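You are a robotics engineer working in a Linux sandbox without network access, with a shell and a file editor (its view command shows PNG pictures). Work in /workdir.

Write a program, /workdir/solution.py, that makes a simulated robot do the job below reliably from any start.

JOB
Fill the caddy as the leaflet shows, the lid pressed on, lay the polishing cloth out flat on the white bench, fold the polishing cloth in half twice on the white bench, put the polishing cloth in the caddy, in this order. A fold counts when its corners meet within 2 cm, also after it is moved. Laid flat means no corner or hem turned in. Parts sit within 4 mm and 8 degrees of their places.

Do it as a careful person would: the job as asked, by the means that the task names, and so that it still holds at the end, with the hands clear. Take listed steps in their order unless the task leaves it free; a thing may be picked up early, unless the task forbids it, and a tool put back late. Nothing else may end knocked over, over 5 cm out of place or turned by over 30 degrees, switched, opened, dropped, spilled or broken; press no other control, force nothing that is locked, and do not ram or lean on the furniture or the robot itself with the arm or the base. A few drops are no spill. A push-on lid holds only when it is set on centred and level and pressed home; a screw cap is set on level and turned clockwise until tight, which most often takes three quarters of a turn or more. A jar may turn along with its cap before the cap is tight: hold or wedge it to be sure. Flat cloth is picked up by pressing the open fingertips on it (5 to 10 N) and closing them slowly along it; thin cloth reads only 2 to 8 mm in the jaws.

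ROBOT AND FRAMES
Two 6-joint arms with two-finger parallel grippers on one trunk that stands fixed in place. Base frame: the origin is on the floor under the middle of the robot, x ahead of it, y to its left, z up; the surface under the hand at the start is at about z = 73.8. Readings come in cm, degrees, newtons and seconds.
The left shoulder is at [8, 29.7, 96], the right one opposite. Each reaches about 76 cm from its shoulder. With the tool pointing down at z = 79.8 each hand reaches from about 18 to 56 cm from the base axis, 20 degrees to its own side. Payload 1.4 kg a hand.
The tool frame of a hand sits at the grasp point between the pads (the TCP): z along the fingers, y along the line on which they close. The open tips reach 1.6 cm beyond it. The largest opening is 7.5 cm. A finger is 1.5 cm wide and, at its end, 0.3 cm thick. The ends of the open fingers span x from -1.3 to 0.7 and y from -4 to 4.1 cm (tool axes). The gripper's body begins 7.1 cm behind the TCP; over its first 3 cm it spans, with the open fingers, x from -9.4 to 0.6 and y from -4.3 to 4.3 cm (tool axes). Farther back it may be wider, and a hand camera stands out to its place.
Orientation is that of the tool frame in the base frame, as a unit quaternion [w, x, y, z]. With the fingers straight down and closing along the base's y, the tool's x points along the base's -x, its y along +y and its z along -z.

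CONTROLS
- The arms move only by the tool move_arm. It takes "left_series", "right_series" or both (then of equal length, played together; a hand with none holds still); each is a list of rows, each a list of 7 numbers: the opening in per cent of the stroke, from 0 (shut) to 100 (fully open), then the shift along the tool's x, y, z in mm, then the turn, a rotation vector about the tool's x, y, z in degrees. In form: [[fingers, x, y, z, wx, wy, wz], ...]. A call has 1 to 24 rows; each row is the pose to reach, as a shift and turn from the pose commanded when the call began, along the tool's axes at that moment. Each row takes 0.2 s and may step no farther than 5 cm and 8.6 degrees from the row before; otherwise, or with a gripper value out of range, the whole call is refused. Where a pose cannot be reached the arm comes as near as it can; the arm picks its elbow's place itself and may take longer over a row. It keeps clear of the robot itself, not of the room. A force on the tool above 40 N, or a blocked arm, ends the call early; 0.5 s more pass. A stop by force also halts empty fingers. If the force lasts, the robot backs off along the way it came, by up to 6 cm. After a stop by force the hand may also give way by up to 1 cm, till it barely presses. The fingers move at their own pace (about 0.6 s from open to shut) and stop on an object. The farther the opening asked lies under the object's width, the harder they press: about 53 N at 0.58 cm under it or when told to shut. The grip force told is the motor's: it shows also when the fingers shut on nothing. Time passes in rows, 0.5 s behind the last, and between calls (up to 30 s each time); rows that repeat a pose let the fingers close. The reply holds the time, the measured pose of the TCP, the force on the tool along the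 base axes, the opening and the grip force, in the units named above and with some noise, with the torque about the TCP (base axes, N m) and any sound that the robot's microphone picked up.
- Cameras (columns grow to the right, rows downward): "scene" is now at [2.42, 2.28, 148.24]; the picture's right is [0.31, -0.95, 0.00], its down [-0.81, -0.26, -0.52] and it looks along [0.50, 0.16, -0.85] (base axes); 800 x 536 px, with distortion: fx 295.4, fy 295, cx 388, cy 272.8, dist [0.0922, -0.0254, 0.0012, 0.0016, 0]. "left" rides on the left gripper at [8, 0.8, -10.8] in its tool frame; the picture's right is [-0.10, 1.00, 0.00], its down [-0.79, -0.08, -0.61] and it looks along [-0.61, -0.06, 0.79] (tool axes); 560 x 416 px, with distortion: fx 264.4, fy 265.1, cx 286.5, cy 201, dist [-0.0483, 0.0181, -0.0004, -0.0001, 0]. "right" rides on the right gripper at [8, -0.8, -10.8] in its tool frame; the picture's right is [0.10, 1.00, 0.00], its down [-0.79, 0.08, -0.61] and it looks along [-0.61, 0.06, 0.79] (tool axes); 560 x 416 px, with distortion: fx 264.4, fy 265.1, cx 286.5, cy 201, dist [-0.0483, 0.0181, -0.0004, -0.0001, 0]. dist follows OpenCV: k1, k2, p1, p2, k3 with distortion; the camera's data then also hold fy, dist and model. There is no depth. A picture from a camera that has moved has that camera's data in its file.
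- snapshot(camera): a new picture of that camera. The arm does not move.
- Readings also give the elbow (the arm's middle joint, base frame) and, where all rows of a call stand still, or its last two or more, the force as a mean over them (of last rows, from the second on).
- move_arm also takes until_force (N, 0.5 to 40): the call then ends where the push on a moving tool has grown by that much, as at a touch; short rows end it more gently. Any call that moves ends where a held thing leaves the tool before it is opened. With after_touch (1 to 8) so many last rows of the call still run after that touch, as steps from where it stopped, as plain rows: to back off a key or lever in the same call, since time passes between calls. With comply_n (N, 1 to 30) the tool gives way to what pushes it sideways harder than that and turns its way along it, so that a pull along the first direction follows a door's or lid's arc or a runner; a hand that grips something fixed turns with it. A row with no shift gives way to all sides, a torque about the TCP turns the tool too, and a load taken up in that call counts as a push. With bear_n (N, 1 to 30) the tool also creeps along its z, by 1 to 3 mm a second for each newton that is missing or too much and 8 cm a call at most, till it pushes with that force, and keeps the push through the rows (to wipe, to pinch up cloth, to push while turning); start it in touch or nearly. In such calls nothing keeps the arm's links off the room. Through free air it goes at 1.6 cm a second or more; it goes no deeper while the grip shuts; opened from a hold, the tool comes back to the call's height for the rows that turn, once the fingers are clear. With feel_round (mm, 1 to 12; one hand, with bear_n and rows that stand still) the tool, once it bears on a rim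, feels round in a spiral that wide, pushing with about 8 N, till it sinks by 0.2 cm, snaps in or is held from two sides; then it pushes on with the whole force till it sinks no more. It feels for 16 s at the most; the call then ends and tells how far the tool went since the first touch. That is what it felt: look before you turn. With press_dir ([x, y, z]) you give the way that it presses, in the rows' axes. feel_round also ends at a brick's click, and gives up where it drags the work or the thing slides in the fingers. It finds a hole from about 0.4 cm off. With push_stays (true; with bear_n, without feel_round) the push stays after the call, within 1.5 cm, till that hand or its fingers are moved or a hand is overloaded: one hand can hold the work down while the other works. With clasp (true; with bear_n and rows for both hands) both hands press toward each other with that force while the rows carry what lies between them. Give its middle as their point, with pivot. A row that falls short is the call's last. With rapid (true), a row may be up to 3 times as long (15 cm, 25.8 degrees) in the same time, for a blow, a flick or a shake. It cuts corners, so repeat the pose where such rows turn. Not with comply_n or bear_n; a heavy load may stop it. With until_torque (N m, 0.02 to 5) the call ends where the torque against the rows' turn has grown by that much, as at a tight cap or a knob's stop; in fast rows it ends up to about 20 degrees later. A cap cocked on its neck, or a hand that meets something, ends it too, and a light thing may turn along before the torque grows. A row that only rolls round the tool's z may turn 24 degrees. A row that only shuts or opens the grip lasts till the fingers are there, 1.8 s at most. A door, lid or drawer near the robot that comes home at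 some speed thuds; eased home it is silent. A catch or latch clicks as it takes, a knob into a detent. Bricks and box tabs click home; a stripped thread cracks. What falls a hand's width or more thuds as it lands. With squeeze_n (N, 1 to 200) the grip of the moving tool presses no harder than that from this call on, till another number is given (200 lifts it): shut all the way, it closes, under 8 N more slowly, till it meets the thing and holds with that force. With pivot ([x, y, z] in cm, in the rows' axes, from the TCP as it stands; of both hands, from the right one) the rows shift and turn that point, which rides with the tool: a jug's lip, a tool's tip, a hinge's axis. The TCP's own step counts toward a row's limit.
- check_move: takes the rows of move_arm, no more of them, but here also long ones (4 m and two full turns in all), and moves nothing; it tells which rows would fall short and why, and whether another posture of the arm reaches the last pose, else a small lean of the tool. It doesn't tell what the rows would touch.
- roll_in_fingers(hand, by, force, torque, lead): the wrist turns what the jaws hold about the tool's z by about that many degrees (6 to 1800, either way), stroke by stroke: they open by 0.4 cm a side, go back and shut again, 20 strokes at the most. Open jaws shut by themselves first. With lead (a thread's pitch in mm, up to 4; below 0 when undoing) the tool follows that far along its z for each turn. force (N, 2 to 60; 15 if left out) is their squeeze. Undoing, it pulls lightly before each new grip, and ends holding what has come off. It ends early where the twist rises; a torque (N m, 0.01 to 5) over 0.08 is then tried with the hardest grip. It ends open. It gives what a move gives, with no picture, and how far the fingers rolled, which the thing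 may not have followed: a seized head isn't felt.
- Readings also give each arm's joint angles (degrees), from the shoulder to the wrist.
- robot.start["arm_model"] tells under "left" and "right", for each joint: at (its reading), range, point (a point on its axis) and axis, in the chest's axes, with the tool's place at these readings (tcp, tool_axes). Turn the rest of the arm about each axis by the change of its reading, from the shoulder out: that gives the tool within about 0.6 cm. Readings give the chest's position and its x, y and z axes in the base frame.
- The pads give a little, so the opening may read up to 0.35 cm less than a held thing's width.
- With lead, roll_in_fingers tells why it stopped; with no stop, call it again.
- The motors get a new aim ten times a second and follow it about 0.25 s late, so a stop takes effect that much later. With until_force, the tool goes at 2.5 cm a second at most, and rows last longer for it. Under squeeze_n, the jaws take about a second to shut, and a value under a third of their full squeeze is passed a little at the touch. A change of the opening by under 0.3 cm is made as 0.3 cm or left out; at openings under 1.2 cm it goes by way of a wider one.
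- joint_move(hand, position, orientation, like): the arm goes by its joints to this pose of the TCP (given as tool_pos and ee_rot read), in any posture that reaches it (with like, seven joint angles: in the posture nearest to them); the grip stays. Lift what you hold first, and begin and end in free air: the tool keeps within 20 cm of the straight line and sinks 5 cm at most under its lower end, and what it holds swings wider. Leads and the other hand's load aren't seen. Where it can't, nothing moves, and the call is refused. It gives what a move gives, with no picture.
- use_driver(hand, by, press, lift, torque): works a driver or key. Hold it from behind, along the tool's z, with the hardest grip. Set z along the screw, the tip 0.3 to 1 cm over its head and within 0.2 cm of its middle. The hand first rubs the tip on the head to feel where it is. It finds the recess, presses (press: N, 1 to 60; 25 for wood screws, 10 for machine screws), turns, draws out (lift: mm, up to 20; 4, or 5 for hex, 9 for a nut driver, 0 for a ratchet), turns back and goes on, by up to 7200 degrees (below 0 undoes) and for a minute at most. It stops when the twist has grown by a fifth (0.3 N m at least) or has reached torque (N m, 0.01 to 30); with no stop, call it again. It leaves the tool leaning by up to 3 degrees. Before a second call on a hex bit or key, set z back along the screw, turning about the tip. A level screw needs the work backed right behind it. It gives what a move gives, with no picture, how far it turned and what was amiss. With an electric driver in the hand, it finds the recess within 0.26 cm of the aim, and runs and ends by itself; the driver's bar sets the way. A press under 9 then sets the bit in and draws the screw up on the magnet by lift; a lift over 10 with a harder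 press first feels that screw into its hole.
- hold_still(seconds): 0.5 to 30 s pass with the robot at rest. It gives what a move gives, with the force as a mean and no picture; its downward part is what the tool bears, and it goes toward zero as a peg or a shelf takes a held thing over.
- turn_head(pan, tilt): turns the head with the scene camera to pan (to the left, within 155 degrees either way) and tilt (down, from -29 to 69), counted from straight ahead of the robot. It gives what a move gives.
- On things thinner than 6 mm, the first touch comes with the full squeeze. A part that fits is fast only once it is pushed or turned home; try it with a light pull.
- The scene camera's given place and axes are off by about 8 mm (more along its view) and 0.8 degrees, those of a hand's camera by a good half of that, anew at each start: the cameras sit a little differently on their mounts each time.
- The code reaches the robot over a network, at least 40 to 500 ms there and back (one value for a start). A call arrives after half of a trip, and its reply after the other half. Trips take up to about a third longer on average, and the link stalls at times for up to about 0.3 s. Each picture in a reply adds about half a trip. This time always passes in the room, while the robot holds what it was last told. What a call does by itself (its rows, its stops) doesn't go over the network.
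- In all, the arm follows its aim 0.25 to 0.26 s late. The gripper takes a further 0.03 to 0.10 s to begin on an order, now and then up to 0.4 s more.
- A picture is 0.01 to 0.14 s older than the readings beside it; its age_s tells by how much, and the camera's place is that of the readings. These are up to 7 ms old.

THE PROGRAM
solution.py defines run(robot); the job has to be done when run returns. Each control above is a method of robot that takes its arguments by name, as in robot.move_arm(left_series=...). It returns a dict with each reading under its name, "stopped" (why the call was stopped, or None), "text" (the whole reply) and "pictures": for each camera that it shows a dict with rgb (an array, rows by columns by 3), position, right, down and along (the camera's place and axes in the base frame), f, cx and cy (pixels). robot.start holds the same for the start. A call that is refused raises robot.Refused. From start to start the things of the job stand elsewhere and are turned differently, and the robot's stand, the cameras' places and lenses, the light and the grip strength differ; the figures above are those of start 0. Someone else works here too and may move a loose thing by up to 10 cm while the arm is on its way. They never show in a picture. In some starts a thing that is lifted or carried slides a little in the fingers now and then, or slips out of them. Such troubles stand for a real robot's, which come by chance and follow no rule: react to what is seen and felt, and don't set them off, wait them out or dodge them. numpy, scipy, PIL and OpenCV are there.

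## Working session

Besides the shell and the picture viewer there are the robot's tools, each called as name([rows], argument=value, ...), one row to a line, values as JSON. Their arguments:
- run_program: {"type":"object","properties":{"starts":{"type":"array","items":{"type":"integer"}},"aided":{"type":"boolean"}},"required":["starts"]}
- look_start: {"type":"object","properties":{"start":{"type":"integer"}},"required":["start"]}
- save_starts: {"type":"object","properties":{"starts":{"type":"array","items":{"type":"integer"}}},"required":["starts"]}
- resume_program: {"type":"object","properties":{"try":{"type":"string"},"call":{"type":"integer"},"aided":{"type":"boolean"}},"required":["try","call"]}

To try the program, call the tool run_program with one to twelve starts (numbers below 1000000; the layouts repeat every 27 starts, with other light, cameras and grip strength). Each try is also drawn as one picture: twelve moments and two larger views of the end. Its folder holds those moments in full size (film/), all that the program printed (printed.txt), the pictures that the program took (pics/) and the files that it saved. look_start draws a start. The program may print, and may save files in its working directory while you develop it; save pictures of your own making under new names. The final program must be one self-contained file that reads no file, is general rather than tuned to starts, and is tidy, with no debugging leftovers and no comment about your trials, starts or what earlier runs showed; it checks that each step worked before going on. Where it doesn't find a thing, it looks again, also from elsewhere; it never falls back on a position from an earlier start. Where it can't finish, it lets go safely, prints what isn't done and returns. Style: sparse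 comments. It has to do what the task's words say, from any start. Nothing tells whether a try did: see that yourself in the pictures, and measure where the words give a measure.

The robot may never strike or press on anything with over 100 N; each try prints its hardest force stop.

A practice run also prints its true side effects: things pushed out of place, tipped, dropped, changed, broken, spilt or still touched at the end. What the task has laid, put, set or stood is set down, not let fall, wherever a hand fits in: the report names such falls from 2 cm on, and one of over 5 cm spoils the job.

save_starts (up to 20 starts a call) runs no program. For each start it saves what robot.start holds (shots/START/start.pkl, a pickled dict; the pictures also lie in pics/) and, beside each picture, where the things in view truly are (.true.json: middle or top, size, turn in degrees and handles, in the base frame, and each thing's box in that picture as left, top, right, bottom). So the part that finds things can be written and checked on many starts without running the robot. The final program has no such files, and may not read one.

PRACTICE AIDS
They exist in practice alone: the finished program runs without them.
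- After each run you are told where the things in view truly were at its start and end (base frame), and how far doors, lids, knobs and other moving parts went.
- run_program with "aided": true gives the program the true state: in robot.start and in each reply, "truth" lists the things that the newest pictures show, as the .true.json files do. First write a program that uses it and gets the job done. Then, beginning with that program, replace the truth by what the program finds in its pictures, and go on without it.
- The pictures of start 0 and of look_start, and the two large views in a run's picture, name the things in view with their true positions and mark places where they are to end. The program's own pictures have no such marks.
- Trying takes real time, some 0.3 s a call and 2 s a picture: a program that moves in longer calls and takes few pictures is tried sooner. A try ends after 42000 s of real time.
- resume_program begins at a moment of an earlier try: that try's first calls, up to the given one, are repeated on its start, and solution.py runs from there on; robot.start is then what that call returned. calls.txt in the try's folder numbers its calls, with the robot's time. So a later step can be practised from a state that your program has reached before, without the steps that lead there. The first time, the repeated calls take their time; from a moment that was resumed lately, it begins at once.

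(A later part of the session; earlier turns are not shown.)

```bash
cd /workdir/dev && sed -n 1,300p cloth.py
```

```text
# ---------------------------------------------------------------- laying out and folding

HANG = {1: 46.0, 2: 37.0}
FOLDED = CLOTH_SIDE / 2
Grip = namedtuple("Grip", "aside short low layers width bite force half lift thick", defaults=[None] * 6)
TIP = Grip(aside=1.0, short=1.5, low=1.4, layers=0, bite=2.9, force=5, half=1.1, lift=0.6, thick=9)
SINGLE = Grip(aside=3.3, short=1.0, low=1.9, layers=1, bite=3.0, force=6.5, half=1.4, lift=0.5, thick=0.55)
DOUBLE = Grip(aside=6.2, short=1.6, low=2.2, layers=2, width=FOLDED, bite=3.3, force=7, half=1.7, lift=0.7, thick=0.7)
CREASE = Grip(aside=FOLDED / 2, short=1.8, low=2.8, layers=4, width=FOLDED)
RELAID = 8.0
ARC = ((16, 8, 0), (10.5, 7.7, 0), (5.5, 5, 0.6), (1.8, 1.7, 1), (0, 0, 1))


def towed(corner, aside, goals, length):
    """Where a held edge's corner passes as the cloth is drawn to these points and swings in behind."""
    corners = []
    for goal in goals:
        start = corner.at(aside, 0)
        for point in np.linspace(start, goal, 3 * int(norm(goal - start) / 6 + 1) + 1)[1:]:
            R = rot_z(heading(corner.at(aside, 0.7 * length) - point) - heading(corner.inward))
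            corner = Corner(point - R @ corner.along * aside, R @ corner.along, R @ corner.inward)
            corners.append(corner)
    return corners[2::3]


def inward_turn(corners):
    """On which side of two held corners the cloth lay, seen from behind the hands: ahead (0) or behind (180)."""
    return 0 if left_of(corners["left"].along) @ corners["left"].inward > 0 else 180


class Folder(Pincher):
    def __init__(self, robot):
        super().__init__(robot)
        self.stance, self.released, self.sides, self.stale = {}, [], [], 0

    # Seeing

    def see_cloth(self):
        """The cloth's outline on the bench, from the head."""
        zone = self.bench @ pose(p=[-12, 0, 0.1])
        self.park(watch=plane_grid(zone @ pose(p=[0, 16, 0]), (22, 30), 4).reshape(-1, 3))
        pan, tilt = self.state["head pan, tilt"]
        for turn in (0, 15, -15):
            if turn:
                self.read(self.robot.turn_head(pan=pan + turn, tilt=tilt))
            view = self.look()
            for name in ("caddy", "stand"):
                if name not in self.world.on or self.observe(view, name, 0.6) < 0.35:
                    self.track(view, name)
            bare = ~view.hull(apply(inv(view.T) @ self.world.place("caddy"), SHAPES["caddy"].corners), 2)
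            outline = Outline(view, zone, (27, 49), bare)
            if outline.area > 30:
                self.heap, self.site = heap_points(view, self.bench, bare), self.find_site()
                dbg("cloth", self, outline, self.sides)
                return outline
        raise Trouble("the cloth wasn't found")

    def close_look(self, hand, point):
        view = self.look(hand)
        for name in ("caddy", "stand"):
            if name in self.world.on and self.in_sight(view, name) > 0.7:
                self.observe(view, name, 0.65)
        outline = Outline(view, pose(self.bench[:3, :3], self.grounded(point) + UP * 0.15), (20, 20), ~self.cover(view, "bench"))
        dbg("close", self, view, outline)
        return outline

    def grounded(self, point):
        return np.r_[point[:2], self.world.level]

    def crowding(self, points):
        """How badly cloth at these points would lie."""
        inside = apply(inv(self.bench), points)[:, 0].min() + BENCH_HALF[0]
        return (max(0, 4.5 - self.distance(points + UP, ["cloth"]).min()) / 1.5) ** 2 + max(0, 2.5 - inside) ** 2

    def find_site(self):
        """Where to lay the cloth so that each hand reaches two corners; x is the way from the robot."""
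        def cost(T):
            total = self.crowding(apply(T, square)) + (heading(T[:3, 0]) / 70) ** 2
            for hand in HANDS:
                corners = apply(T, np.array([[-1, SIDE[hand], 0], [1, SIDE[hand], 0]]) * 13.5)
                far = norm((corners - arm_root(hand)) * LEVEL)
                wall = BENCH_HALF[1] - apply(inv(self.bench), corners)[:, 1]
                total += (np.maximum([(far - 50) / 9, (far - 66) / 1.5, (28 - far) / 4, (16 - wall) / 5], 0) ** 2).sum()
            return total

        square = plane_grid(pose(), [CLOTH_SIDE / 2] * 2, CLOTH_SIDE / 10).reshape(-1, 3)
        spots = plane_grid(pose(p=[-13, 19, 0]), (6, 12), 1.5).reshape(-1, 3)
        return min((self.bench @ pose(rot_z(turn), spot) for spot in spots for turn in range(-30, 111, 10)), key=cost)

    # Laying out

    def take(self, stances, find, inward, grip):
        """Pinches the cloth where a close look shows it to be. Gives the stances used."""
        hands, used, deeper = list(stances), {}, 0.0
        for hand in hands:
            self.hover(hand, stances[hand], grip.bite + MARGIN)
        for _ in range(3):
            for hand in hands:
                used[hand] = find(hand, self.close_look(hand, stances[hand][:3]))
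                if used[hand] is None:
                    raise Slip("the cloth wasn't where it had been seen")
            self.pinch({hand: moved(used[hand], inward * deeper) for hand in hands}, inward, grip)
            if not all(map(self.has_cloth, hands)):
                grip = grip._replace(force=grip.force + 2, half=0.7 * grip.half, lift=0.5 * grip.lift)
                deeper += 0.6
            hands = [hand for hand in hands if not self.has_cloth(hand) or self.gap(hand) > grip.thick]
            for hand in hands:
                self.carry({hand: [moved(used[hand], UP * 0.8)]}, 1.0)
                self.jaws(hand, grip.bite + MARGIN)
                self.carry({hand: [drawn_back(used[hand])]})
            for hand in HANDS:
                self.sync(hand)
            if not hands:
                return used
        raise Slip("the cloth wasn't gripped")

    def take_tip(self, hand, stance, tip):
        def find(_, outline):
            point = outline.tip(tip.point, tip.inward)
            if point is not None:
                return moved(stance, (point - tip.point) * LEVEL)
            return stance if outline.share(stance[:3] + BALL)[1] > 0.3 else None

        stance = banked(stance, 4 * left_of(toward(stance[3])) @ tip.inward)
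        self.take({hand: stance}, find, tip.inward, TIP)

    def take_hem(self, ways, corners, grip):
        def find(hand, outline):
            found = outline.corner(corners[hand], grip.width)
            dbg("corner", self, outline, corners[hand], found)
            return found and gone_along(ways[hand][0], corners[hand], found)

        return self.take({hand: way[0] for hand, way in ways.items()}, find, next(iter(corners.values())).inward, grip)

    def tip_stances(self, tips):
        """For pinching tips of the cloth. Two hands close across the line between them."""
        between, stances = np.mean([tip.point for tip in tips.values()], 0), {}
        for hand, tip in tips.items():
            along = unit(between - tip.point) if len(tips) == 2 else tip.inward
            bite = tip.inward * 0.8 + along * 0.9 if tip.square > 0.3 and len(tips) == 2 else tip.inward * 1.7
            stances[hand] = stance_at(self.grounded(tip.point + bite), heading(along))
        return stances

    def hem_stance(self, corner, grip=SINGLE):
        """For pinching across a hem; banked, so that the outer finger gets under it."""
        point = self.grounded(corner.at(grip.aside, (grip.bite - MARGIN) / 2))
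        bank = np.degrees(LAYER * grip.layers / (grip.bite + MARGIN)) if grip.layers > 1 else 4
        return stance_at(point, heading(corner.along), bank=bank * left_of(corner.along) @ corner.inward)

    def lift_ways(self, starts, middle):
        """Ways from these stances up to over the site, and down again there."""
        between = np.mean([start[:3] for start in starts.values()], 0)
        turn = wrap(heading(self.site[:3, 1]) - heading(starts["left"][:3] - between)) if len(starts) == 2 else 0.0
        stages = ((between, 0, 0), (0.5 * (between + middle), 20, 0.3),
                  (self.site[:3, 3], HANG[len(starts)], 1), (self.site[:3, 3], 1, 1))
        return {hand: [stance_at(self.grounded(at) + UP * height + rot_z(share * turn) @ (start[:3] - between), start[3] + share * turn)
                       for at, height, share in stages] for hand, start in starts.items()}

    def hem_ways(self, outline, corners):
        """For lifting the cloth by a hem, clear of any corner that is turned in."""
        starts = {hand: self.hem_stance(corner, SINGLE._replace(aside=max(SINGLE.aside, 1.4 * outline.lack(corner) + 2.2)))
                  for hand, corner in corners.items()}
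        return self.choose(self.lift_ways(starts, outline.points.mean(0)), 24, flip=0.5)

    def best_hold(self, outline, luck):
        """What to lift the cloth by: best of all a straight, smooth hem, else tips."""
        tips = [tip for tip in outline.vertices() if apply(inv(self.bench), tip.point + tip.inward * 1.9)[0] > 0.5 - BENCH_HALF[0]]
        worth, middle = {}, outline.points.mean(0)
        for tip in tips:
            before = [square for point, square in self.released if norm((point - tip.point) * LEVEL) < 7]
            tip.square = max([tip.square] + [0.6 * square for square in before])
            worth[tip] = min(tip.square, 0.6) - (0.3 + 0.4 * self.stale) * bool(before) + luck()
        holds = [(worth[tip] - 0.6, {hand: tip}) for tip in tips for hand in HANDS]
        for a, b in itertools.permutations(tips, 2):
            span, bulge = norm(a.point - b.point) / CLOTH_SIDE, outline.bulge(a, b)
            hem = min(span, 1) * (0.5 + min(max(a.square, b.square), 0.6)) / (1 + (bulge / 1.5) ** 2)
            if span > 0.4:
                holds.append((worth[a] + worth[b] + (hem if span < 1.07 else -1.0), {"left": a, "right": b}))
        hems = outline.hems() if outline.area > 0.7 * CLOTH_SIDE ** 2 else []
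        for a, b in hems:
            lacks = outline.lack(a), outline.lack(b)
            if 0.92 < norm(a.point - b.point) / CLOTH_SIDE < 1.07 and outline.stray(a, b) < 1.0 and max(lacks) < 3.6:
                value = 4.2 - outline.ruffle(a, b) / min(outline.ruffle(*ends) for ends in hems) - 0.12 * sum(lacks) + luck()
                holds += [(value, dict(zip(HANDS, ends))) for ends in ((a, b), (b, a))]
        best = (-np.inf, None, None)
        for value, hold in sorted(holds, key=lambda entry: -entry[0]):
            if value > best[0]:
                if isinstance(hold.get("left"), Corner):
                    cost, ways = self.hem_ways(outline, hold)
                else:
                    cost, ways = self.choose(self.lift_ways(self.tip_stances(hold), middle), 80, flip=0.5)
                dbg("hold", self, value, cost, hold)
                if value - 0.25 * cost > best[0]:
                    best = (value - 0.25 * cost, hold, ways)
        if best[1] is None:
            raise Trouble("no hand reaches the cloth")
        return best[1:]

    def span(self):
        return norm(self.stance["left"][:3] - self.stance["right"][:3])

    def stretch(self):
        """Moves the hands apart till the cloth holds them back."""
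        def spans():
            return self.span(), norm(self.tips("left") - self.tips("right"))

        def widen(by):
            self.carry({hand: [moved(self.stance[hand], self.site[:3, 1] * SIDE[hand] * by / 2)] for hand in HANDS})

        asked, got = spans()
        while asked - got < 1.7 and got < 41 and all(map(self.has_cloth, HANDS)):
            widen(1.6)
            asked, got = spans()
        dbg("stretch", self, asked, got)
        widen(got + 0.7 - asked)

    def plan_trail(self, turns, runs, half, grip, ending):
        """The best way to lower the hanging cloth while drawing it along, so that it trails out flat.

        Gives the ways, which go on as the ending says, and the corner that will lie behind each hand."""
        hands = [hand for hand in HANDS if self.has_cloth(hand)]
        across, trials = self.site[:3, 1], []
        drop = HANG[len(hands)] - 10
        for turn, aside, run, drag in itertools.product(turns, (0, 3, -3, 6, -6), runs, (12, 8, 4)):
            way = rot_z(turn) @ self.site[:3, 0]
            middle = self.site[:3, 3] + way * run + across * aside
            strip = plane_grid(pose(rot_z(heading(way)), middle), half, 1)
            cost = self.crowding(strip.reshape(-1, 3)) + max(0, 2 - self.distance(strip[0] - way * drag + UP, ["cloth"]).min())
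            cost += (aside / 4) ** 2 + (3 * run / np.ptp(runs)) ** 2 - 2 * abs(way @ across) - drag / 2
            trials.append((cost, way, middle - way * half[0], drag))
        best = (np.inf,)
        for cost, way, hem, drag in sorted(trials, key=lambda trial: trial[0]):
            if cost + 3 < best[0]:
                ways, corners = {}, {}
                for hand in hands:
                    out = across * SIDE[hand] * (len(hands) - 1)
                    corners[hand] = Corner(hem + out * half[1], -out, way)
                    azimuth, tilt = self.stance[hand][3:5]
                    azimuth += wrap(heading(way) + 90 - azimuth, 180)
                    ways[hand] = [stance_at(corners[hand].at(grip.aside, x, drop + z), azimuth, tilt) for x, z in ((-drag, 2), (4, -2.7))]
                    ways[hand] += ending(corners[hand], azimuth)
                strain, ways = self.choose(ways, 24 if grip.layers else 80, pinching=False)
                best = min(best, (cost + strain, ways, corners), key=lambda plan: plan[0])
        if np.isinf(best[0]):
            raise Slip("there is no way to lay the cloth")
        dbg("lay", self, *best[:2])
        return best[1:]

    def settle(self, ways):
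        """Goes to the start of the ways and lets the hanging cloth swing out."""
        self.carry({hand: way[:1] for hand, way in ways.items()}, 1.2, free=True)
        self.read(self.robot.hold_still(seconds=2.5))

    def onto(self, corner, grip, azimuth, course):
        """The way on which a held hem comes down onto a corner, with the fingers pointing ever more toward the cloth."""
        azimuth += wrap(heading(corner.inward) + 90 - azimuth, 180)
        bank = BANK * np.sign(left_of(toward(azimuth)) @ corner.inward * grip.layers)
        return [stance_at(corner.at(grip.aside, grip.short + back, grip.low + z), azimuth, bank=bank * share) for back, z, share in course]

    def lay(self, hands, turns, grip):
        def ending(corner, azimuth):
            return self.onto(Corner(corner.at(0, length), corner.along, -corner.inward), grip, azimuth, ((6, 3.5, 0.7), (0, 0, 1)))

        length = HANG[len(hands)] - 7
        width = self.span() + 2 * grip.aside if len(hands) == 2 else 12.0
        ways, corners = self.plan_trail(turns, range(-6, 9, 3), (length / 2, width / 2), grip, ending)
        self.settle(ways)
        self.carry({hand: way[1:] for hand, way in ways.items()})
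        self.let_go(hands, corners[hands[0]].inward)
        return {hand: way[-1, :3] for hand, way in ways.items()}

    def spread(self, outline, luck, turn_over):
        """Lifts the cloth by one or two tips and lays it down again, more open than before."""
        hold, ways = self.best_hold(outline, luck)
        by_hem = isinstance(hold.get("left"), Corner)
        squares = {hand: 0.6 if by_hem else tip.square for hand, tip in hold.items()}
        self.released = [(tip.point, 0.0) for tip in hold.values()]
        if by_hem:
            self.take_hem(ways, hold, SINGLE)
        for hand in [] if by_hem else sorted(hold, key=lambda hand: -squares[hand]):
            self.take_tip(hand, ways[hand][0], hold[hand])
        self.carry({hand: way[1:3] for hand, way in ways.items()})
        if len(hold) == 2:
            self.stretch()
        hands = [hand for hand in hold if self.has_cloth(hand)]
        if not hands:
            raise Slip("the cloth has slipped")
        self.park([hand for hand in hold if hand not in hands])
        if len(hands) == 2 and by_hem:
            ends = self.lay(hands, [inward_turn(hold) + 180 * (not turn_over)], SINGLE)
        else:
            ends = self.lay(hands, range(0, 360, 180 if len(hands) == 2 else 30), TIP)
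        self.released = [(ends[hand], squares[hand]) for hand in hands]

    def skim(self, hand, stance, outward):
        """Opens the jaws on the cloth: one finger pins it, while the other skims outward over it."""
        self.touch(hand, stance, 6)
        self.play({hand: [(self.pushing(hand, self.reach(hand, moved(self.stance[hand], outward * 0.6 * gap))[0], -UP * 6), gap)
```

```bash
cd /workdir/dev && sed -n 301,570p cloth.py; cat job.py opt.py
```

```text
                          for gap in np.linspace(self.grip[hand], STROKE, 12)[1:]]})
        self.stance[hand] = moved(stance, outward * 0.6 * STROKE)
        self.carry({hand: [moved(self.stance[hand], UP * 4), drawn_back(stance)]})

    def smooth(self, corner):
        """Looks closely at a corner and strokes it open if need be. Gives whether it lies open."""
        start = stance_at(self.grounded(corner.point + corner.diagonal * 5), heading(corner.diagonal) + 90)
        cost, ways = min((self.choose({hand: [start]}, 28, flip=0.5) for hand in HANDS), key=lambda plan: plan[0])
        dbg("lay", self, cost, ways)
        if not ways:
            return None
        (hand, (start,)), = ways.items()
        start[5] = -3 * np.sign(left_of(toward(start[3])) @ corner.diagonal)
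        self.make_way(ways)
        self.hover(hand, start, 0.5)
        for stroked in (False, True):
            outline = self.close_look(hand, corner.point)
            found = outline.corner(corner)
            dbg("corner", self, outline, corner, found); dbg("lack", self, found and float(outline.lack(found)))
            if not found:
                return None
            if stroked or outline.lack(found) < 0.9:
                return outline.lack(found) < 1.35
            start[:3] = self.grounded(found.point + found.diagonal * np.clip(2 * outline.lack(found) + 1.5, 4.5, STROKE))
            self.skim(hand, start, np.sign(start[5]) * left_of(toward(start[3])))
            self.jaws(hand, 0.5)

    def corners_open(self, outline):
        seen = [(self.smooth(corner), outline.lack(corner) < 1.2) for corner, _ in outline.hems()]
        return all(afar if close is None else close for close, afar in seen)

    # Folding

    def first_ways(self, ends, mates):
        """For both hands to turn a hem over onto its mates, or without those to lift it. Gives (cost, ways, corners, mates)."""
        corners = dict(zip(HANDS, sorted(ends, key=lambda end: -end.point @ self.site[:3, 1])))
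        starts = {hand: self.hem_stance(corner) for hand, corner in corners.items()}
        ways = self.lift_ways(starts, ends[0].at(FOLDED, FOLDED))
        mates = mates and {hand: min(mates, key=lambda mate: norm(mate.point - corners[hand].point)) for hand in HANDS}
        for hand, start in starts.items():
            onward = self.onto(mates[hand], SINGLE, start[3], ARC) if mates else ways[hand][1:]
            ways[hand] = [start, moved(start, ends[0].inward * 8 + UP * 8)] + onward
        cost, ways = self.choose(ways, 16, flip=0.5)
        return cost + RELAID * (not mates), ways, corners, mates

    def plan_first(self, hems):
        best = (np.inf,)
        for ends, mates in zip(hems, hems[2:] + hems[:2]):
            ahead = ends[0].inward @ self.site[:3, 0]
            for onto in (mates, None):
                if abs(ahead) > 0.55 and (onto or (best[0] > RELAID and ahead > 0)):
                    best = min(best, self.first_ways(ends, onto), key=lambda plan: plan[0])
        return best

    def plan_second(self, hems, side):
        """For one hand to tow an end of the doubled cloth to where it can turn it over onto the other end."""
        trials = []
        for hem, other in zip(hems, hems[2:] + hems[:2]):
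            corner, mate = (max(ends, key=lambda end: end.point @ side) for ends in (hem, other))
            start = self.hem_stance(corner, DOUBLE)
            tows = [(0, 0), *itertools.product((7, 14, 21), (0, 35, -35, 70, -70))]
            for far, swing in tows if abs(corner.inward @ side) < 0.7 else []:
                passed = towed(corner, DOUBLE.aside, [corner.at(DOUBLE.aside, 0) - rot_z(swing) @ corner.inward * far], CLOTH_SIDE)
                end, R = passed[-1], rot_z(heading(passed[-1].inward) - heading(corner.inward))
                onto = Corner(end.point + R @ (mate.point - corner.point), R @ mate.along, R @ mate.inward)
                way = [start, moved(start, corner.inward * 8 + UP * 8)]
                for between in passed if far else []:
                    way += self.onto(between, DOUBLE, start[3], [(1, 2, 0.5), (6, 6, 0.2)][:1 + (between is end)])
                way += self.onto(onto, DOUBLE, start[3], ARC)
                cost = self.crowding(np.array([end.at(a, b) for a in range(0, 16, 3) for b in range(6, 31, 3)])) + far / 20 + (swing / 60) ** 2
                trials += [(cost + min(self.strain(hand, self.nearest_roll(hand, way), True)[0], 30), cost, hand, way, corner, onto)
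                           for hand in HANDS]
        best = (np.inf,)
        for count, (_, cost, hand, way, corner, onto) in enumerate(sorted(trials, key=lambda trial: trial[0])[:20]):
            if cost + count < best[0]:
                strain, ways = self.choose({hand: way}, 12, flip=0.5)
                best = min(best, (cost + strain, ways, {hand: corner}, {hand: onto}), key=lambda plan: plan[0])
        return best

    def take_layers(self, ways, corners, grip):
        """Lifts a hem and sees that no layer stays behind."""
        starts = self.take_hem(ways, corners, grip)
        for hand, way in ways.items():
            corners[hand] = Corner(corners[hand].point + (starts[hand] - way[0])[:3], corners[hand].along, corners[hand].inward)
            way[:, :3] += (starts[hand] - way[0])[:3]
        self.carry({hand: way[1:2] for hand, way in ways.items()}, 1.5, free=True)
        dbg("down", self, corners)
        for hand, corner in corners.items():
            behind = np.array([corner.at(a, b) for a in range(9) for b in (0.5, 1.5, 2.5)])
            if not self.has_cloth(hand) or (grip.width and self.close_look(hand, corner.point).share(behind)[1] > 0.2):
                self.carry({hand: [moved(start, UP * 1.5)] for hand, start in starts.items()}, 1.5)
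                self.let_go(list(ways), -corner.inward)
                raise Slip("a layer of the cloth stayed behind")

    def close_fold(self, ways, mates, grip):
        """Lays the held hem on the corners that it is to meet, as the hands see them."""
        span = len(ways) == 2 and self.span()
        for stage in (slice(1, -3), slice(-3, -2), slice(-2, None)):
            for hand, way in ways.items() if stage.start < 0 else []:
                outline = self.close_look(hand, mates[hand].point)
                found = outline.corner(mates[hand], grip.width) or mates[hand]
                dbg("corner", self, outline, mates[hand], found)
                way[:] = [gone_along(stance, mates[hand], found) for stance in way]
                way[:, :3] += (found.at(grip.aside, grip.short) - way[-1, :3]) * LEVEL
                mates[hand] = found
            parts = {hand: way[stage].copy() for hand, way in ways.items()}
            if span:
                between = parts["left"][:, :3] - parts["right"][:, :3]
                for hand, part in parts.items():
                    part[:, :3] += SIDE[hand] * (unit(between) * span - between) / 2
            self.carry(parts, 1.2 if stage.start < 0 else 1.5, free=True)
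        self.carry({hand: [self.stance[hand]] for hand in ways}, free=True)
        dbg("down", self, mates)
        self.let_go(list(ways), -next(iter(mates.values())).inward)
        dbg("down", self, None)

    def fold(self, outline, sides):
        """Turns a hem over onto its mates. If they are out of reach, lifts the cloth, trails half of it out and comes back."""
        def ending(corner, azimuth):
            return self.onto(corner, grip, azimuth, ((19, 8, 0),) + ARC)

        grip = DOUBLE if sides else SINGLE
        cost, *plan = self.plan_second(outline.hems(), sides[0]) if sides else self.plan_first(outline.hems())
        dbg("lay", self, cost, plan and plan[0])
        if np.isinf(cost):
            raise Blocked("the cloth lies badly for folding")
        ways, corners, mates = plan
        self.make_way(ways)
        self.take_layers(ways, corners, grip)
        if not mates:
            self.carry({hand: way[2:4] for hand, way in ways.items()})
            self.uncurl(HANDS, self.site[:3, 0])
            half = (8, self.span() / 2 + grip.aside)
            ways, mates = self.plan_trail([inward_turn(corners)], range(-9, 12, 3), half, grip, ending)
            self.settle(ways)
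        self.close_fold(ways, mates, grip)
        sides.append(-next(iter(mates.values())).inward)

    # Stowing

    def in_tray(self, corner):
        """Where a corner of the crease ends when the cloth is towed in over the nearer side of the tray."""
        caddy = self.world.place("caddy")
        middle = apply(caddy, TRAY_MIDDLE)
        inward = caddy[:3, 0] * np.sign((corner.point - middle) @ caddy[:3, 0])
        along = left_of(inward) * np.sign(left_of(corner.inward) @ corner.along)
        return Corner(middle - (along + inward) * FOLDED / 2, along, inward)

    def stow_ways(self, corner):
        """For towing the folded cloth by its crease; if it hung free, its layers would part. Gives (cost, ways)."""
        place, azimuth = self.in_tray(corner), heading(corner.along)
        goals = [place.at(CREASE.aside, back) for back in (24, 0)]
        swing = wrap(heading(corner.at(CREASE.aside, FOLDED) - goals[0]) - heading(corner.inward))
        if abs(swing) > 45 or corner.inward @ place.inward < 0.3:
            return np.inf, None
        way = [stance_at(self.grounded(corner.at(CREASE.aside, 2.9)) + UP * 1.2, azimuth, bank=SCOOP * left_of(corner.along) @ corner.inward)]
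        for between in [corner] + towed(corner, CREASE.aside, goals, FOLDED / 2)[:-1]:
            way += self.onto(between, CREASE, azimuth, [(0, 2.4, 1)])
        way += self.onto(place, CREASE, azimuth, [(2, 1.7, 1), (0, 0, 0.9)])
        cost, ways = min((self.choose({hand: way}, 12, flip=0.5) for hand in HANDS), key=lambda plan: plan[0])
        return cost + (swing / 30) ** 2, ways

    def plan_shove(self, outline, side):
        """How to push and turn the folded cloth to where it can be towed from. Gives (cost, hand, way, turn)."""
        corner, trials = outline.hem(-side)[0], []
        start, place = self.grounded(outline.quad().mean(0)), self.in_tray(corner)
        square = plane_grid(pose(), [FOLDED / 2] * 2, FOLDED / 4).reshape(-1, 3)
        for spot, hand, extra in itertools.product(plane_grid(pose(p=start), (12, 12), 4).reshape(-1, 3), HANDS, (0, 20, -20)):
            turn = wrap(heading(spot - place.at(CREASE.aside, 24)) + extra - heading(corner.inward))
            ahead = heading((start + spot) / 2 - arm_root(hand))
            way = np.linspace(stance_at(start, ahead - turn / 2), stance_at(spot, ahead + turn / 2), 5)
            if not any(self.reach(hand, stance)[1] for stance in way[[0, -1]]):
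                along, inward = np.array([corner.along, corner.inward]) @ rot_z(turn).T
                crease = Corner(spot - (along + inward) * FOLDED / 2, along, inward)
                cost = self.crowding(spot + 1.2 * square) + norm(spot - start) / 15 + 3 * (1 - inward @ place.inward)
                tight = self.crowding(spot + square - inward * 8)
                trials.append((cost + min(tight, 3) + abs(extra) / 50, cost, hand, way, turn, crease))
        best = (np.inf,)
        for count, (_, cost, hand, way, turn, crease) in enumerate(sorted(trials, key=lambda trial: trial[0])[:40]):
            if cost + count / 2 < best[0] and self.strain(hand, way, True)[0] < 3:
                best = min(best, (cost + self.stow_ways(crease)[0], hand, way, turn), key=lambda plan: plan[0])
        return best

    def shove(self, hand, way):
        self.make_way({hand: way})
        self.hover(hand, way[0], STROKE)
        self.touch(hand, way[0], 4)
        self.bear({hand: [(stance, STROKE) for stance in np.linspace(way[0], way[-1], 36)]}, 4)
        self.stance[hand] = way[-1]
        self.carry({hand: [drawn_back(way[-1])]})

    def stow(self, outline, sides):
        """Tows the folded cloth over the rim into the tray, or turns it for that. Gives whether it is in."""
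        corner = outline.hem(-sides[1])[0]
        cost, ways = self.stow_ways(corner)
        dbg("lay", self, cost, ways)
        if cost > 8:
            better, *shove = self.plan_shove(outline, sides[1])
            dbg("lay", self, better, shove and {shove[0]: shove[1]})
            if better + 4 < cost:
                self.shove(*shove[:2])
                sides[:] = [rot_z(shove[2]) @ side for side in sides]
                return False
        if not ways:
            raise Blocked("the folded cloth can't be brought to the caddy")
        (hand, way), = ways.items()
        place = self.in_tray(corner)
        self.make_way(ways)
        self.hover(hand, moved(way[0], UP - corner.inward * 3), MOUTH)
        found = self.close_look(hand, corner.point).corner(corner, FOLDED)
        if not found:
            raise Slip("the cloth wasn't where it had been seen")
        way[:2] = [gone_along(stance, corner, found) for stance in way[:2]]
        self.scoop(hand, way[0], found.inward)
        for part in (way[1:2], way[2:-6], way[-6:-4], way[-4:]):
            self.carry({hand: [gone_along(stance, place, self.in_tray(corner)) for stance in part]}, 1.2, free=True)
            if not self.has_cloth(hand):
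                raise Slip("the folded cloth isn't held")
            self.close_look(hand, place.point)
            dbg("tow", self, hand)
        self.let_go([hand], -place.inward)
        dbg("tow", self, hand)
        return True

    def put_down(self):
        """After a mishap: lowers what the hands hold of the cloth onto the bench."""
        hands = [hand for hand in HANDS if self.has_cloth(hand)]
        if hands:
            self.carry({hand: [np.r_[self.grounded(self.stance[hand]) + UP * 1.5, self.stance[hand][3:]]] for hand in hands})
            self.let_go(hands, np.zeros(3))

    def lay_flat(self, outline, anew):
        """Lifts and lays the cloth till it lies flat with no corner or hem turned in. Gives its outline."""
        area, dice = 0.0, np.random.default_rng(0)
        for lays in range(20):
            square = outline.flaw([]) < 1 + 0.03 * lays and (lays or not anew)
            if square:
                flat = self.corners_open(outline)
                outline = self.see_cloth()
                if flat:
                    return outline
            self.stale, area = (self.stale + 1) * (abs(outline.area - area) < 40), outline.area
            try:
                self.spread(outline, lambda: dice.normal(0, 0.03 + 0.06 * self.stale), square)
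            except Slip as slip:
                dbg("slip", self, slip)
                self.put_down()
            outline = self.see_cloth()
        raise Trouble("the cloth doesn't lie flat")

    def pack_cloth(self):
        """Takes the cloth on, step by step, from whatever state it is seen in."""
        sides, astray = self.sides, False
        for _ in range(20):
            outline = self.see_cloth()
            while sides and (astray or outline.flaw(sides) > 1):
                sides.pop()
            try:
                if len(sides) < 2:
                    self.fold(outline if sides else self.lay_flat(outline, astray), sides)
                elif self.stow(outline, sides):
                    return
                astray = False
            except Slip as slip:
                dbg("slip", self, slip)
                astray = isinstance(slip, Blocked)
                self.put_down()
        raise Trouble("the cloth isn't folded")


# ---------------------------------------------------------------- the job

def run(robot):
    rig = Folder(robot)
    undone = list(PARTS) + ["cloth"]
    try:
        rig.find_room()
        for hand in HANDS:
            rig.calibrate(hand)
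        for name in PARTS:
            rig.fit(name)
            dbg("stage", rig, name)
            undone.remove(name)
        rig.pack_cloth()
        undone.remove("cloth")
    except (Trouble, robot.Refused) as trouble:
        print(f"Stopped, as {trouble}. Not packed: {', '.join(undone)}.")
        with contextlib.suppress(Trouble, robot.Refused):
            for hand in HANDS:
                rig.unload(hand)
            rig.put_down()
    if "bench" in rig.world.slot:
        rig.park()
    dbg("end", rig)

MAXN = 18; DOWN = 1; LIMIT = 3000
_flaw = Outline.flaw
Outline.flaw = lambda self, sides: _flaw(self, sides) / (2.5 if sides else 1)
```

```bash
cd /workdir/dev && cat body.py rig.py
```

```text
# ---------------------------------------------------------------- the robot's body

STROKE = 7.5
FINGER_OUTLINE = np.array([[0.77, 1.96, -4.86], [0.7, 0.67, -1.58], [0.64, 0.13, 1.55], [0.0, 0, 1.37],
                           [-0.65, 0, 1.26], [-2.12, 0, -0.54], [-4.02, 0, -3.57]])
FINGER_BODY = np.array([[x, y, z] for z, far, thick in (
    (1.4, -0.65, 0.3), (0.6, -1.25, 0.4), (-0.3, -2.0, 0.5), (-1.3, -2.6, 0.7), (-2.4, -3.3, 1.05),
    (-3.6, -4.05, 1.5), (-5.2, -5.1, 2.15), (-7.1, -6.2, 2.3))
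    for x in np.linspace(0.72, far, 3 if z > -2 else 5) for y in (0, thick)])
FINGER_SLIDE = np.vstack([rectangle([-4.3, 0.3, z], [5.1, 2.2]) for z in (-6.8, -9.5)])
PALM = np.array([[x, y, z] for x in np.linspace(-9.4, 0.7, 6) for y in np.linspace(-4.3, 4.3, 5)
                 for z in (-6.9, -10.2) if z > -8 or abs(y) > 4])
CAMERA_SIZE = 1.6
SHELF = Box([23.5, 81, 4])
SHELF_AT = np.array([3.5, 0, 85.6])
BALL = unit([[a, b, c] for a in (-1, 0, 1) for b in (-1, 0, 1) for c in (-1, 0, 1) if a or b or c])


def both_fingers(points, gap):
    return [(points + [0, gap / 2, 0]) * [1, s, 1] for s in (1, -1)]


def gripper_parts(gap):
    return both_fingers(FINGER_BODY, gap) + both_fingers(FINGER_SLIDE, gap) + [PALM]


def tip_drop(R, gap=0.0):
    """How far the lowest point of the fingers lies below the TCP."""
    return -(np.vstack(both_fingers(FINGER_OUTLINE[2:], gap)) @ R[2, :3]).min()


def limbs(hand, q):
    """Upper arm, elbow, forearm, wrist, motor, camera stalk and camera as (end, end, radius)."""
    T, (shoulder, elbow, fore, wrist) = chain(hand, q)
    bend = elbow + rot_z(q[0]) @ rot_y(q[1] + q[2] - 90) @ [5, 0, 5.5]
    motor, foot, lens = apply(T, [[-4.4, 0, -11], [-2, 0, -12.5], [8.6, 0.8 * SIDE[hand], -11.6]])
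    return [(shoulder, elbow, 4.2), (elbow, bend, 5.4), (bend, fore, 4.6), (fore, wrist, 4.8),
            (wrist, motor, 3.4), (foot, lens, 0.8), (lens, lens, CAMERA_SIZE)]


def limb_balls(hand, q):
    a, b, radius = (np.array(v) for v in zip(*limbs(hand, q)))
    t = np.linspace(0, 1, 5)[:, None]
    return (a[:, None] + t * (b - a)[:, None]).reshape(-1, 3), np.repeat(radius, len(t))


def arm_balls(hand, q):
    """Arm and hand as balls, with the gap that the robot keeps between the arms' links."""
    centres, radii = limb_balls(hand, q)
    radii[:20] += 1.0
    return np.c_[np.vstack([centres, apply(fk(hand, q), [[-4.4, 0, -8], [-1, 0, -2]])]), np.r_[radii, 5.5, 2.5]]


def apart(a, b):
    return (spatial.distance.cdist(a[:, :3], b[:, :3]) - a[:, 3:] - b[:, 3]).min()


def row_share(hand, a, b):
    """The step between two sets of joint readings, as a share of the longest row."""
    step = untwist(inv(fk(hand, a)) @ fk(hand, b))
    return max(norm(step[:3]) / 5.0, norm(step[3:]) / 8.6)


class Trouble(Exception):
    """The job can't go on."""


class Slip(Trouble):
    """A step went wrong and may be tried again."""


class Blocked(Slip):
    """A step can't be done with things lying as they do."""


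class Arms:
    """Drives the soft joints. Friction makes each trail its order by a slack, which is learnt on the way."""

    STIFFNESS = np.array([1.3, 1.25, 1.3, 0.37, 0.25, 0.25])

    def __init__(self, robot):
        self.robot = robot
        self.q, self.heard = {}, []
        self.read(robot.start)
        self.order = dict(self.q)
        self.synced = dict.fromkeys(HANDS, False)
        self.way = {hand: np.zeros(6) for hand in HANDS}
        self.lag = {hand: np.c_[np.zeros(6), [0.26, 0.88, 0.56, 0.5, 0.48, 0.38]] for hand in HANDS}
        self.doubt = {hand: np.tile(np.diag([0.1, 0.02]), (6, 1, 1)) for hand in HANDS}
        self.grip = {hand: self.gap(hand) if self.state[hand + "_finger_force"] < 5 else 0.0 for hand in HANDS}

    def read(self, reply):
        if "left_tool_pos" in reply:
            self.state = reply
            for hand in HANDS:
                R = Rotation.from_quat(np.roll(reply[hand + "_ee_rot"], -1)).as_matrix()
                self.q[hand] = ik(hand, pose(R, reply[hand + "_tool_pos"]), False)
        if reply.get("heard"):
            self.heard.append(str(reply["heard"]))
        return reply

    def gap(self, hand):
        return self.state[hand + "_finger_gap"]

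    def sync(self, hand):
        """Makes the commanded pose a known one; for a hand in free air."""
        if not self.synced[hand]:
            q = self.q[hand]
            T = fk(hand, q)
            try:
                reply = self.robot.joint_move(hand=hand, position=T[:3, 3].tolist(),
                                              orientation=np.roll(Rotation.from_matrix(T[:3, :3]).as_quat(), 1).tolist())
            except self.robot.Refused:
                return
            self.read(reply)
            self.order[hand], self.way[hand], self.synced[hand] = q, np.zeros(6), not reply["stopped"]
            self.lag[hand][:, 0] = 0

    def play(self, orders, **options):
        """Plays each hand's (joint orders, opening) rows together. Gives why they ended early, if so."""
        rows = {hand: [(self.order[hand], self.grip[hand])] for hand in orders}
        for k in range(max(map(len, orders.values()))):
            goal = {hand: series[min(k, len(series) - 1)] for hand, series in orders.items()}
            for count in itertools.count(2):
                steps = {hand: np.linspace(rows[hand][-1][0], goal[hand][0], count) for hand in orders}
                if all(row_share(hand, a, b) < 0.93 for hand, qs in steps.items() for a, b in zip(qs, qs[1:])):
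                    break
            for hand, qs in steps.items():
                rows[hand] += [(q, goal[hand][1]) for q in qs[1:]]
        scale = np.repeat([10, 1], 3)
        for first in range(1, max(map(len, rows.values())), 24):
            series = {}
            for hand in orders:
                back = inv(fk(hand, self.order[hand]))
                part = rows[hand][first:first + 24]
                series[hand + "_series"] = [
                    np.r_[np.clip(100 * grip / STROKE, 0, 100), untwist(back @ fk(hand, q)) * scale].tolist()
                    for q, grip in part]
                self.order[hand], self.grip[hand] = part[-1]
            reply = self.read(self.robot.move_arm(**series, **options))
            why = reply["stopped"] or next((f"short: {v}" for k, v in reply.items() if "out of reach" in k), None)
            if why:
                self.synced = dict.fromkeys(HANDS, False)
                for hand in orders:
                    self.order[hand], self.way[hand] = self.q[hand], np.zeros(6)
                return why
        return None

    def follow(self, paths, free=True, **options):
        """Makes the joints themselves follow the rows; learns from where they end up if the hand is free."""
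        orders, moved, start = {}, {}, dict(self.q)
        for hand, path in paths.items():
            at, (sag, slack) = self.q[hand], self.lag[hand].T
            orders[hand], moved[hand] = [], np.zeros(6, bool)
            for q, grip in path:
                going = np.abs(q - at) > 0.04
                self.way[hand] = np.where(going, np.sign(q - at), self.way[hand])
                at = np.where(going, q, at)
                moved[hand] |= going
                orders[hand].append((at + sag + self.way[hand] * slack * np.where(moved[hand], 1, 0.7), grip))
        why = self.play(orders, **options)
        for hand, path in paths.items() if free and not why else []:
            miss, P = path[-1][0] - self.q[hand], self.doubt[hand]
            drift = 0.012 + min(0.003 * norm(self.q[hand] - start[hand]), 0.08) if self.synced[hand] else 1.0
            P += np.array([0.3, 1, 1, 1, 0.4, 0.4])[:, None, None] * np.diag([drift, 0.0003])
            H = np.c_[np.ones(6), self.way[hand]] * moved[hand][:, None]
            spread = (P @ H[..., None])[..., 0]
            gain = spread / ((spread * H).sum(1, keepdims=True) + 0.04 + 0.2 * (self.q[hand][2] < 40))
            self.lag[hand] = np.clip(self.lag[hand] + gain * np.clip(miss, -2.5, 2.5)[:, None], [-3, 0], [3, 1.5])
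            self.synced[hand] &= np.abs(miss).max() < 4
            P -= gain[..., None] * spread[:, None]
        dbg("follow", self, paths, why)
        return why

    def pushing(self, hand, q, force):
        """The orders with which the tool, held at q, pushes with this force."""
        torque = np.degrees(jacobian(hand, q)[:3].T) @ force / 100
        sag, slack = self.lag[hand].T
        return q + sag + torque / self.STIFFNESS + slack * np.clip(torque / self.STIFFNESS, -1, 1) * 0.6


# ---------------------------------------------------------------- looking and moving

class Rig(Arms):
    """The arms and cameras in the room; poses here are true ones, as far as the pictures tell."""

    def __init__(self, robot):
        super().__init__(robot)
        views = {hand: View(robot.snapshot(camera=hand)["pictures"][hand]) for hand in HANDS}
        self.world = World({hand: inv(fk(hand, self.q[hand])) @ views[hand].told for hand in HANDS})
        self.world.q = self.q
        self.white = {}
        self.heap = np.zeros((0, 3))
        self.fingers_seen = {}
        for hand, view in views.items():
            view.hand, view.q = hand, self.q[hand]
            self.fingers_seen[hand] = self.gap(hand) > 7 and self.world.observe_fingers(view, self.gap(hand)) > 0.7

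    @property
    def bench(self):
        return self.world.place("bench")

    def tool(self, hand):
        return self.world.tool(hand, self.q[hand])

    def solve(self, hand, T, strict=True):
        q = ik(hand, T, strict)
        if q is None:
            return None
        q = q - self.world.joint_error(hand, q)
        if strict and ((q < JOINT_MIN) | (q > JOINT_MAX)).any():
            return None
        return np.clip(q, JOINT_MIN, JOINT_MAX)

    def look(self, hand=None):
        camera = hand or "scene"
        view = View(self.robot.snapshot(camera=camera)["pictures"][camera])
        view.hand = hand
        if hand:
            view.q = self.q[hand]
            self.world.arm_moved(hand, view.q)
            if not self.fingers_seen[hand] and self.gap(hand) > 4 and not self.world.riders(hand):
                self.fingers_seen[hand] = self.world.observe_fingers(view, self.gap(hand)) > 0.7
        view.T = self.world.camera(view)
        back = inv(view.T)
        hidden = view.hull(apply(back, SHELF.corners + SHELF_AT), 3) & (hand is None)
        for other in HANDS:
            for points in gripper_parts(self.gap(other)):
                hidden |= view.hull(apply(back @ self.tool(other), points), 4)
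            q = self.q[other] + self.world.joint_error(other, self.q[other])
            for a, b, radius in limbs(other, q) if other != hand else []:
                hidden |= view.hull(apply(back, np.vstack([a + BALL * (radius + 0.7), b + BALL * (radius + 0.7)])), 3)
        view.clear = ~hidden
        if "bench" in self.world.slot:
            self.balance(view)
        dbg("look", self, view)
        return view

    def balance(self, view):
        white, weight = bench_white(view, self.bench, ~self.cover(view, "bench"))
        total, sum_ = self.white.get(view.hand, (1e-3, 1e-3 * np.percentile(view.smooth, 70, axis=(0, 1))))
        self.white[view.hand] = total, sum_ = total + weight, sum_ + weight * white
        view.white = sum_ / total

    def cover(self, view, name):
        """The pixels in which other things stand before this one."""
        def far(thing):
            return norm(self.world.place(thing)[:2, 3] - view.T[:2, 3])

        mask = np.zeros_like(view.clear)
        for other, on in self.world.on.items():
            if other in (name, "leaflet", self.world.on.get(name)) or self.world.on.get(name) in HANDS:
                continue
            if name in ("bench", "caddy") or on in HANDS or far(other) < far(name) - 1:
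                mask |= view.hull(apply(inv(view.T) @ self.world.place(other), SHAPES[other].corners), 2)
        return mask

    def observe(self, view, name, need=0.5, commit=True):
        clear = view.clear
        edge_maps(view)
        view.clear = clear & ~self.cover(view, name)
        support = self.world.observe(view, name, need, commit)
        dbg("observe", self, view, name, support)
        view.clear = clear
        return support

    def in_sight(self, view, name):
        px = view.project(apply(self.world.place(name), np.vstack([P for _, P, _ in SHAPES[name].skin()])))
        return (view.shows(px) * (sample(np.float32(self.cover(view, name)), px) < 0.5)).mean()

    def distance(self, points, skip=(), low=0.0):
        """From points to the walls and to whatever stands on the bench."""
        local = apply(inv(self.bench), points)
        room = np.minimum(BENCH_HALF[0] - local[..., 0], BENCH_HALF[1] - local[..., 1]) - 1.5
        beside = local[..., 1] + BENCH_HALF[1]
        room = np.minimum(room, np.maximum(beside + 1, local[..., 2] - 4))
        room = np.minimum(room, np.maximum(beside + 12, local[..., 2] - 19))
        for name in self.world.on:
            if name in skip or self.world.on[name] in HANDS:
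                continue
            local = apply(inv(self.world.place(name)), points)
            if name == "leaflet":
                top = LEAFLET_FACE[2]
                before = local @ unit([-top[2], 0, top[0]])
                room = np.minimum(room, np.max([before, np.abs(local[..., 1]) - top[1], local[..., 2] - top[2]], 0) - 1)
            else:
                if name == "caddy":
                    in_tray = TRAY_HALF - np.abs(local - TRAY_MIDDLE)[..., :2].max(-1)
                    local[..., 2] += low + np.clip(in_tray, 0, CADDY_TOP - CADDY_FLOOR)
                near = (local[..., 2] ** 2 < 400) & (norm(local[..., :2]) < SHAPES[name].radius + 8)
                room[near] = np.minimum(room[near], SHAPES[name].distance(local[near]))
        if len(self.heap) and "cloth" not in skip:
            room = np.minimum(room, spatial.cKDTree(self.heap).query(points, distance_upper_bound=11)[0] - 2.5)
        return np.minimum(room, 8)

    def rooms(self, hand, qs, gap, load=None, skip=()):
        """Free space round the arm and its load, for each set of joint readings: to things, the trunk and the other arm."""
        qs = [q + self.world.joint_error(hand, q) for q in qs]
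        local = np.vstack(gripper_parts(gap))
        grounded = local[:, 2] > -2
        if load is not None:
            local, grounded = np.vstack([local, load]), np.r_[grounded, np.ones(len(load), bool)]
        balls = [limb_balls(hand, q) for q in qs]
        points = np.array([np.vstack([b, apply(fk(hand, q), local)]) for q, (b, _) in zip(qs, balls)])
        radii = np.r_[balls[0][1], np.zeros(len(local))]
        low = 1.3 * np.r_[0 * balls[0][1], grounded]
        things = (np.minimum(self.distance(points, skip, low), points[..., 2] - self.world.level + low) - radii).min(1)
        outer, size = points[:, 15:], radii[15:] + np.where(radii[15:] == CAMERA_SIZE, 4.0, 1.5)
        own = np.minimum(SHELF.distance(outer - SHELF_AT), norm(outer - arm_root(hand) + UP * 2) - 6) - size
        own = np.minimum(own.min(1), (norm(points[..., :2] - [-2, 0]) - radii).min(1) - 6)
        other, between = OTHER[hand], np.full(len(qs), 8.0)
        if other not in skip:
            centres, sizes = limb_balls(other, self.q[other])
            jaws = apply(fk(other, self.q[other]), np.vstack(gripper_parts(self.gap(other)))[::3])
            balls = np.c_[np.vstack([centres, jaws]), np.r_[sizes, np.ones(len(jaws))]]
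            between = [apart(np.c_[P, radii], balls) - 3.5 for P in points]
        return np.c_[things, own, between]

    def room(self, *arguments, **options):
        return self.rooms(*arguments, **options).min(1)

    def load(self, hand):
        for name in self.world.riders(hand):
            return apply(inv(self.tool(hand)) @ self.world.place(name), SHAPES[name].corners)
        return None

    def line(self, hand, goal, step=2.0, start=None, ease=True):
        """Joint readings along a straight way."""
        start = self.tool(hand) if start is None else start
        d = untwist(inv(start) @ goal)
        length = max(norm(d[:3]) / step, norm(d[3:]) / (2.2 * step), 0.01)
        t = np.linspace(0, 1, int(np.ceil(length)) + 1)[1:]
        if ease:
            t = np.r_[t[:-1], 1 - 0.25 * t[0], 1]
        return [self.solve(hand, blend(start, goal, k), False) for k in t]

    def go(self, hand, qs, grip=None, **options):
        grip = self.grip[hand] if grip is None else grip
        return self.follow({hand: [(q, grip) for q in qs]}, **options)

    def glide(self, hand, goal, step=1.5, grip=None, **options):
        return self.go(hand, self.line(hand, goal, step), grip, **options)

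    def jaws(self, hand, grip, rows=2, **options):
        return self.play({hand: [(self.order[hand], grip)] * rows}, **options)

    def detours(self, hand, ends):
        """Ways by the joints between two sets of readings, from the lowest to the most roundabout."""
        for out in (0, 9):
            for height, draw_in in ((0, 0), (8, 0), (12, 0), (16, 0), (20, 0), (25, 0), (25, 0.3), (34, 0.3)):
                sides = []
                for q in ends:
                    T = self.world.tool(hand, q)
                    up = shifted(T, UP * max(0, self.world.level + height - T[2, 3]) + [out * (T[0, 3] < 32), 0, 0])
                    sides.append([q] + self.line(hand, up, 1.5, T, False))
                middle = through(sides[0][-1], sides[1][-1])
                middle += np.outer(np.sin(np.linspace(0, np.pi, len(middle))), [0, -110, 60, 0, 0, 0]) * draw_in
                yield np.vstack([sides[0], middle, sides[1][::-1]])
        dice = np.random.default_rng(0)
        for _ in range(80 * (not self.world.riders(hand))):
            yield through(ends[0], *(0.8 * a + 0.2 * b + dice.normal(0, 18, 6) for a, b in (ends, ends[::-1])), ends[1])

    def route(self, hand, goal, gap, load=None, skip=()):
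        """The first way to the goal that has room to spare, else the one with most room."""
        ends = [self.q[hand], goal]
        tight = self.rooms(hand, ends, gap, load, skip)
        best = (-np.inf, None)
        for way in self.detours(hand, ends):
            way = np.clip(way, JOINT_MIN, JOINT_MAX)
            tips = np.array([fk(hand, q)[:3, 3] for q in way])
            allowed = np.min([tight[k] + 0.15 * norm(tips - tips[-k])[:, None] - 0.3 for k in (0, 1)], 0)
            spare = (self.rooms(hand, way, gap, load, skip) - np.minimum(allowed, 1.8)).min()
            if spare > best[0]:
                best = (spare, way)
            if spare > 0:
                break
        dbg("route", self, hand, len(best[1]), best[0], tight.min(1))
        if best[0] < -1.6:
            raise Blocked(f"the {hand} arm has no free way")
        return thinned(hand, best[1], 0.82 if self.synced[hand] and best[0] > 0 else 0.4)

    def travel(self, hand, goal, grip=None, load=None, skip=()):
        """Takes a hand to a pose, or to joint readings, round whatever is in its way."""
        goal = goal if goal.ndim == 1 else self.solve(hand, goal, False)
        load = self.load(hand) if load is None else load
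        for _ in range(4):
            why = self.go(hand, self.route(hand, goal, max(self.gap(hand), grip or 0), load, skip), grip)
            if not why and not self.synced[hand] and self.room(hand, [self.q[hand]], self.gap(hand), load)[0] > 1.5:
                self.sync(hand)
            if not why or not why.startswith("short"):
                return why
            # Held off by the robot's own body: lifting the wrist frees the camera.
            self.go(hand, [np.clip(self.q[hand] - [0, 0, 0, 24, 0, 0], JOINT_MIN - 2, JOINT_MAX)])
        return why

    def hides(self, hand, q, watch):
        """The share of the watched points that the arm hides from the head."""
        eye = np.array([2.0, 0.0, 148.0])
        centres, radii = limb_balls(hand, q)
        centres = np.vstack([centres, apply(fk(hand, q), [[-3, 0, -6], [0, 0, -1]])]) - eye
        aside = norm(np.cross(unit(watch - eye)[:, None], centres)) - np.r_[radii, 7, 5]
        return (aside.min(1) < 2.5).mean()

    def park(self, hands=HANDS, watch=None, passing=()):
        """Draws arms back to where they hide least of the watched points, and let the other arm pass."""
        if watch is None:
            watch = plane_grid(self.bench @ pose(p=[-13, 0, 0]), (20, 45), 5).reshape(-1, 3)
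        for hand in hands:
            qs = [np.array([heading(self.bench[:3, 0]) + SIDE[hand] * turn, *bend, 0, 0])
                  for turn in (-60, -25, -10, 5, 25, 50, 80) for bend in ((-48, 100, 80), (-45, 130, 50), (15, 85, 55))]
            qs = [q for q in qs if abs(q[0]) < JOINT_MAX[0]]
            room = self.room(hand, qs, STROKE, skip=[OTHER[hand]])
            cost = [20 * self.hides(hand, q, watch) + max(0, 5 - free) + 0.004 * np.abs(q - self.q[hand]).max()
                    + 0.5 * (q[1] > 0) for q, free in zip(qs, room)]
            for other in passing:
                cost += np.maximum([7 - apart(arm_balls(hand, q), arm_balls(OTHER[hand], other)) for q in qs], 0)
            for k in np.argsort(cost)[:3]:
                with contextlib.suppress(Blocked):
                    if np.abs(qs[k] - self.q[hand]).max() < 5 or not self.travel(hand, qs[k]):
                        break


def through(*stops):
    return np.vstack([np.linspace(a, b, int(np.abs(b - a).max() / 2) + 2) for a, b in zip(stops, stops[1:])])


def thinned(hand, way, pace=0.82):
    """As few of the joint readings as make rows of a good length, with a soft end."""
    kept = [way[0]]
    for q, following in zip(way[1:], way[2:]):
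        if row_share(hand, kept[-1], following) > pace:
            kept.append(q)
    return kept[1:] + [0.25 * kept[-1] + 0.75 * way[-1], way[-1]]
```

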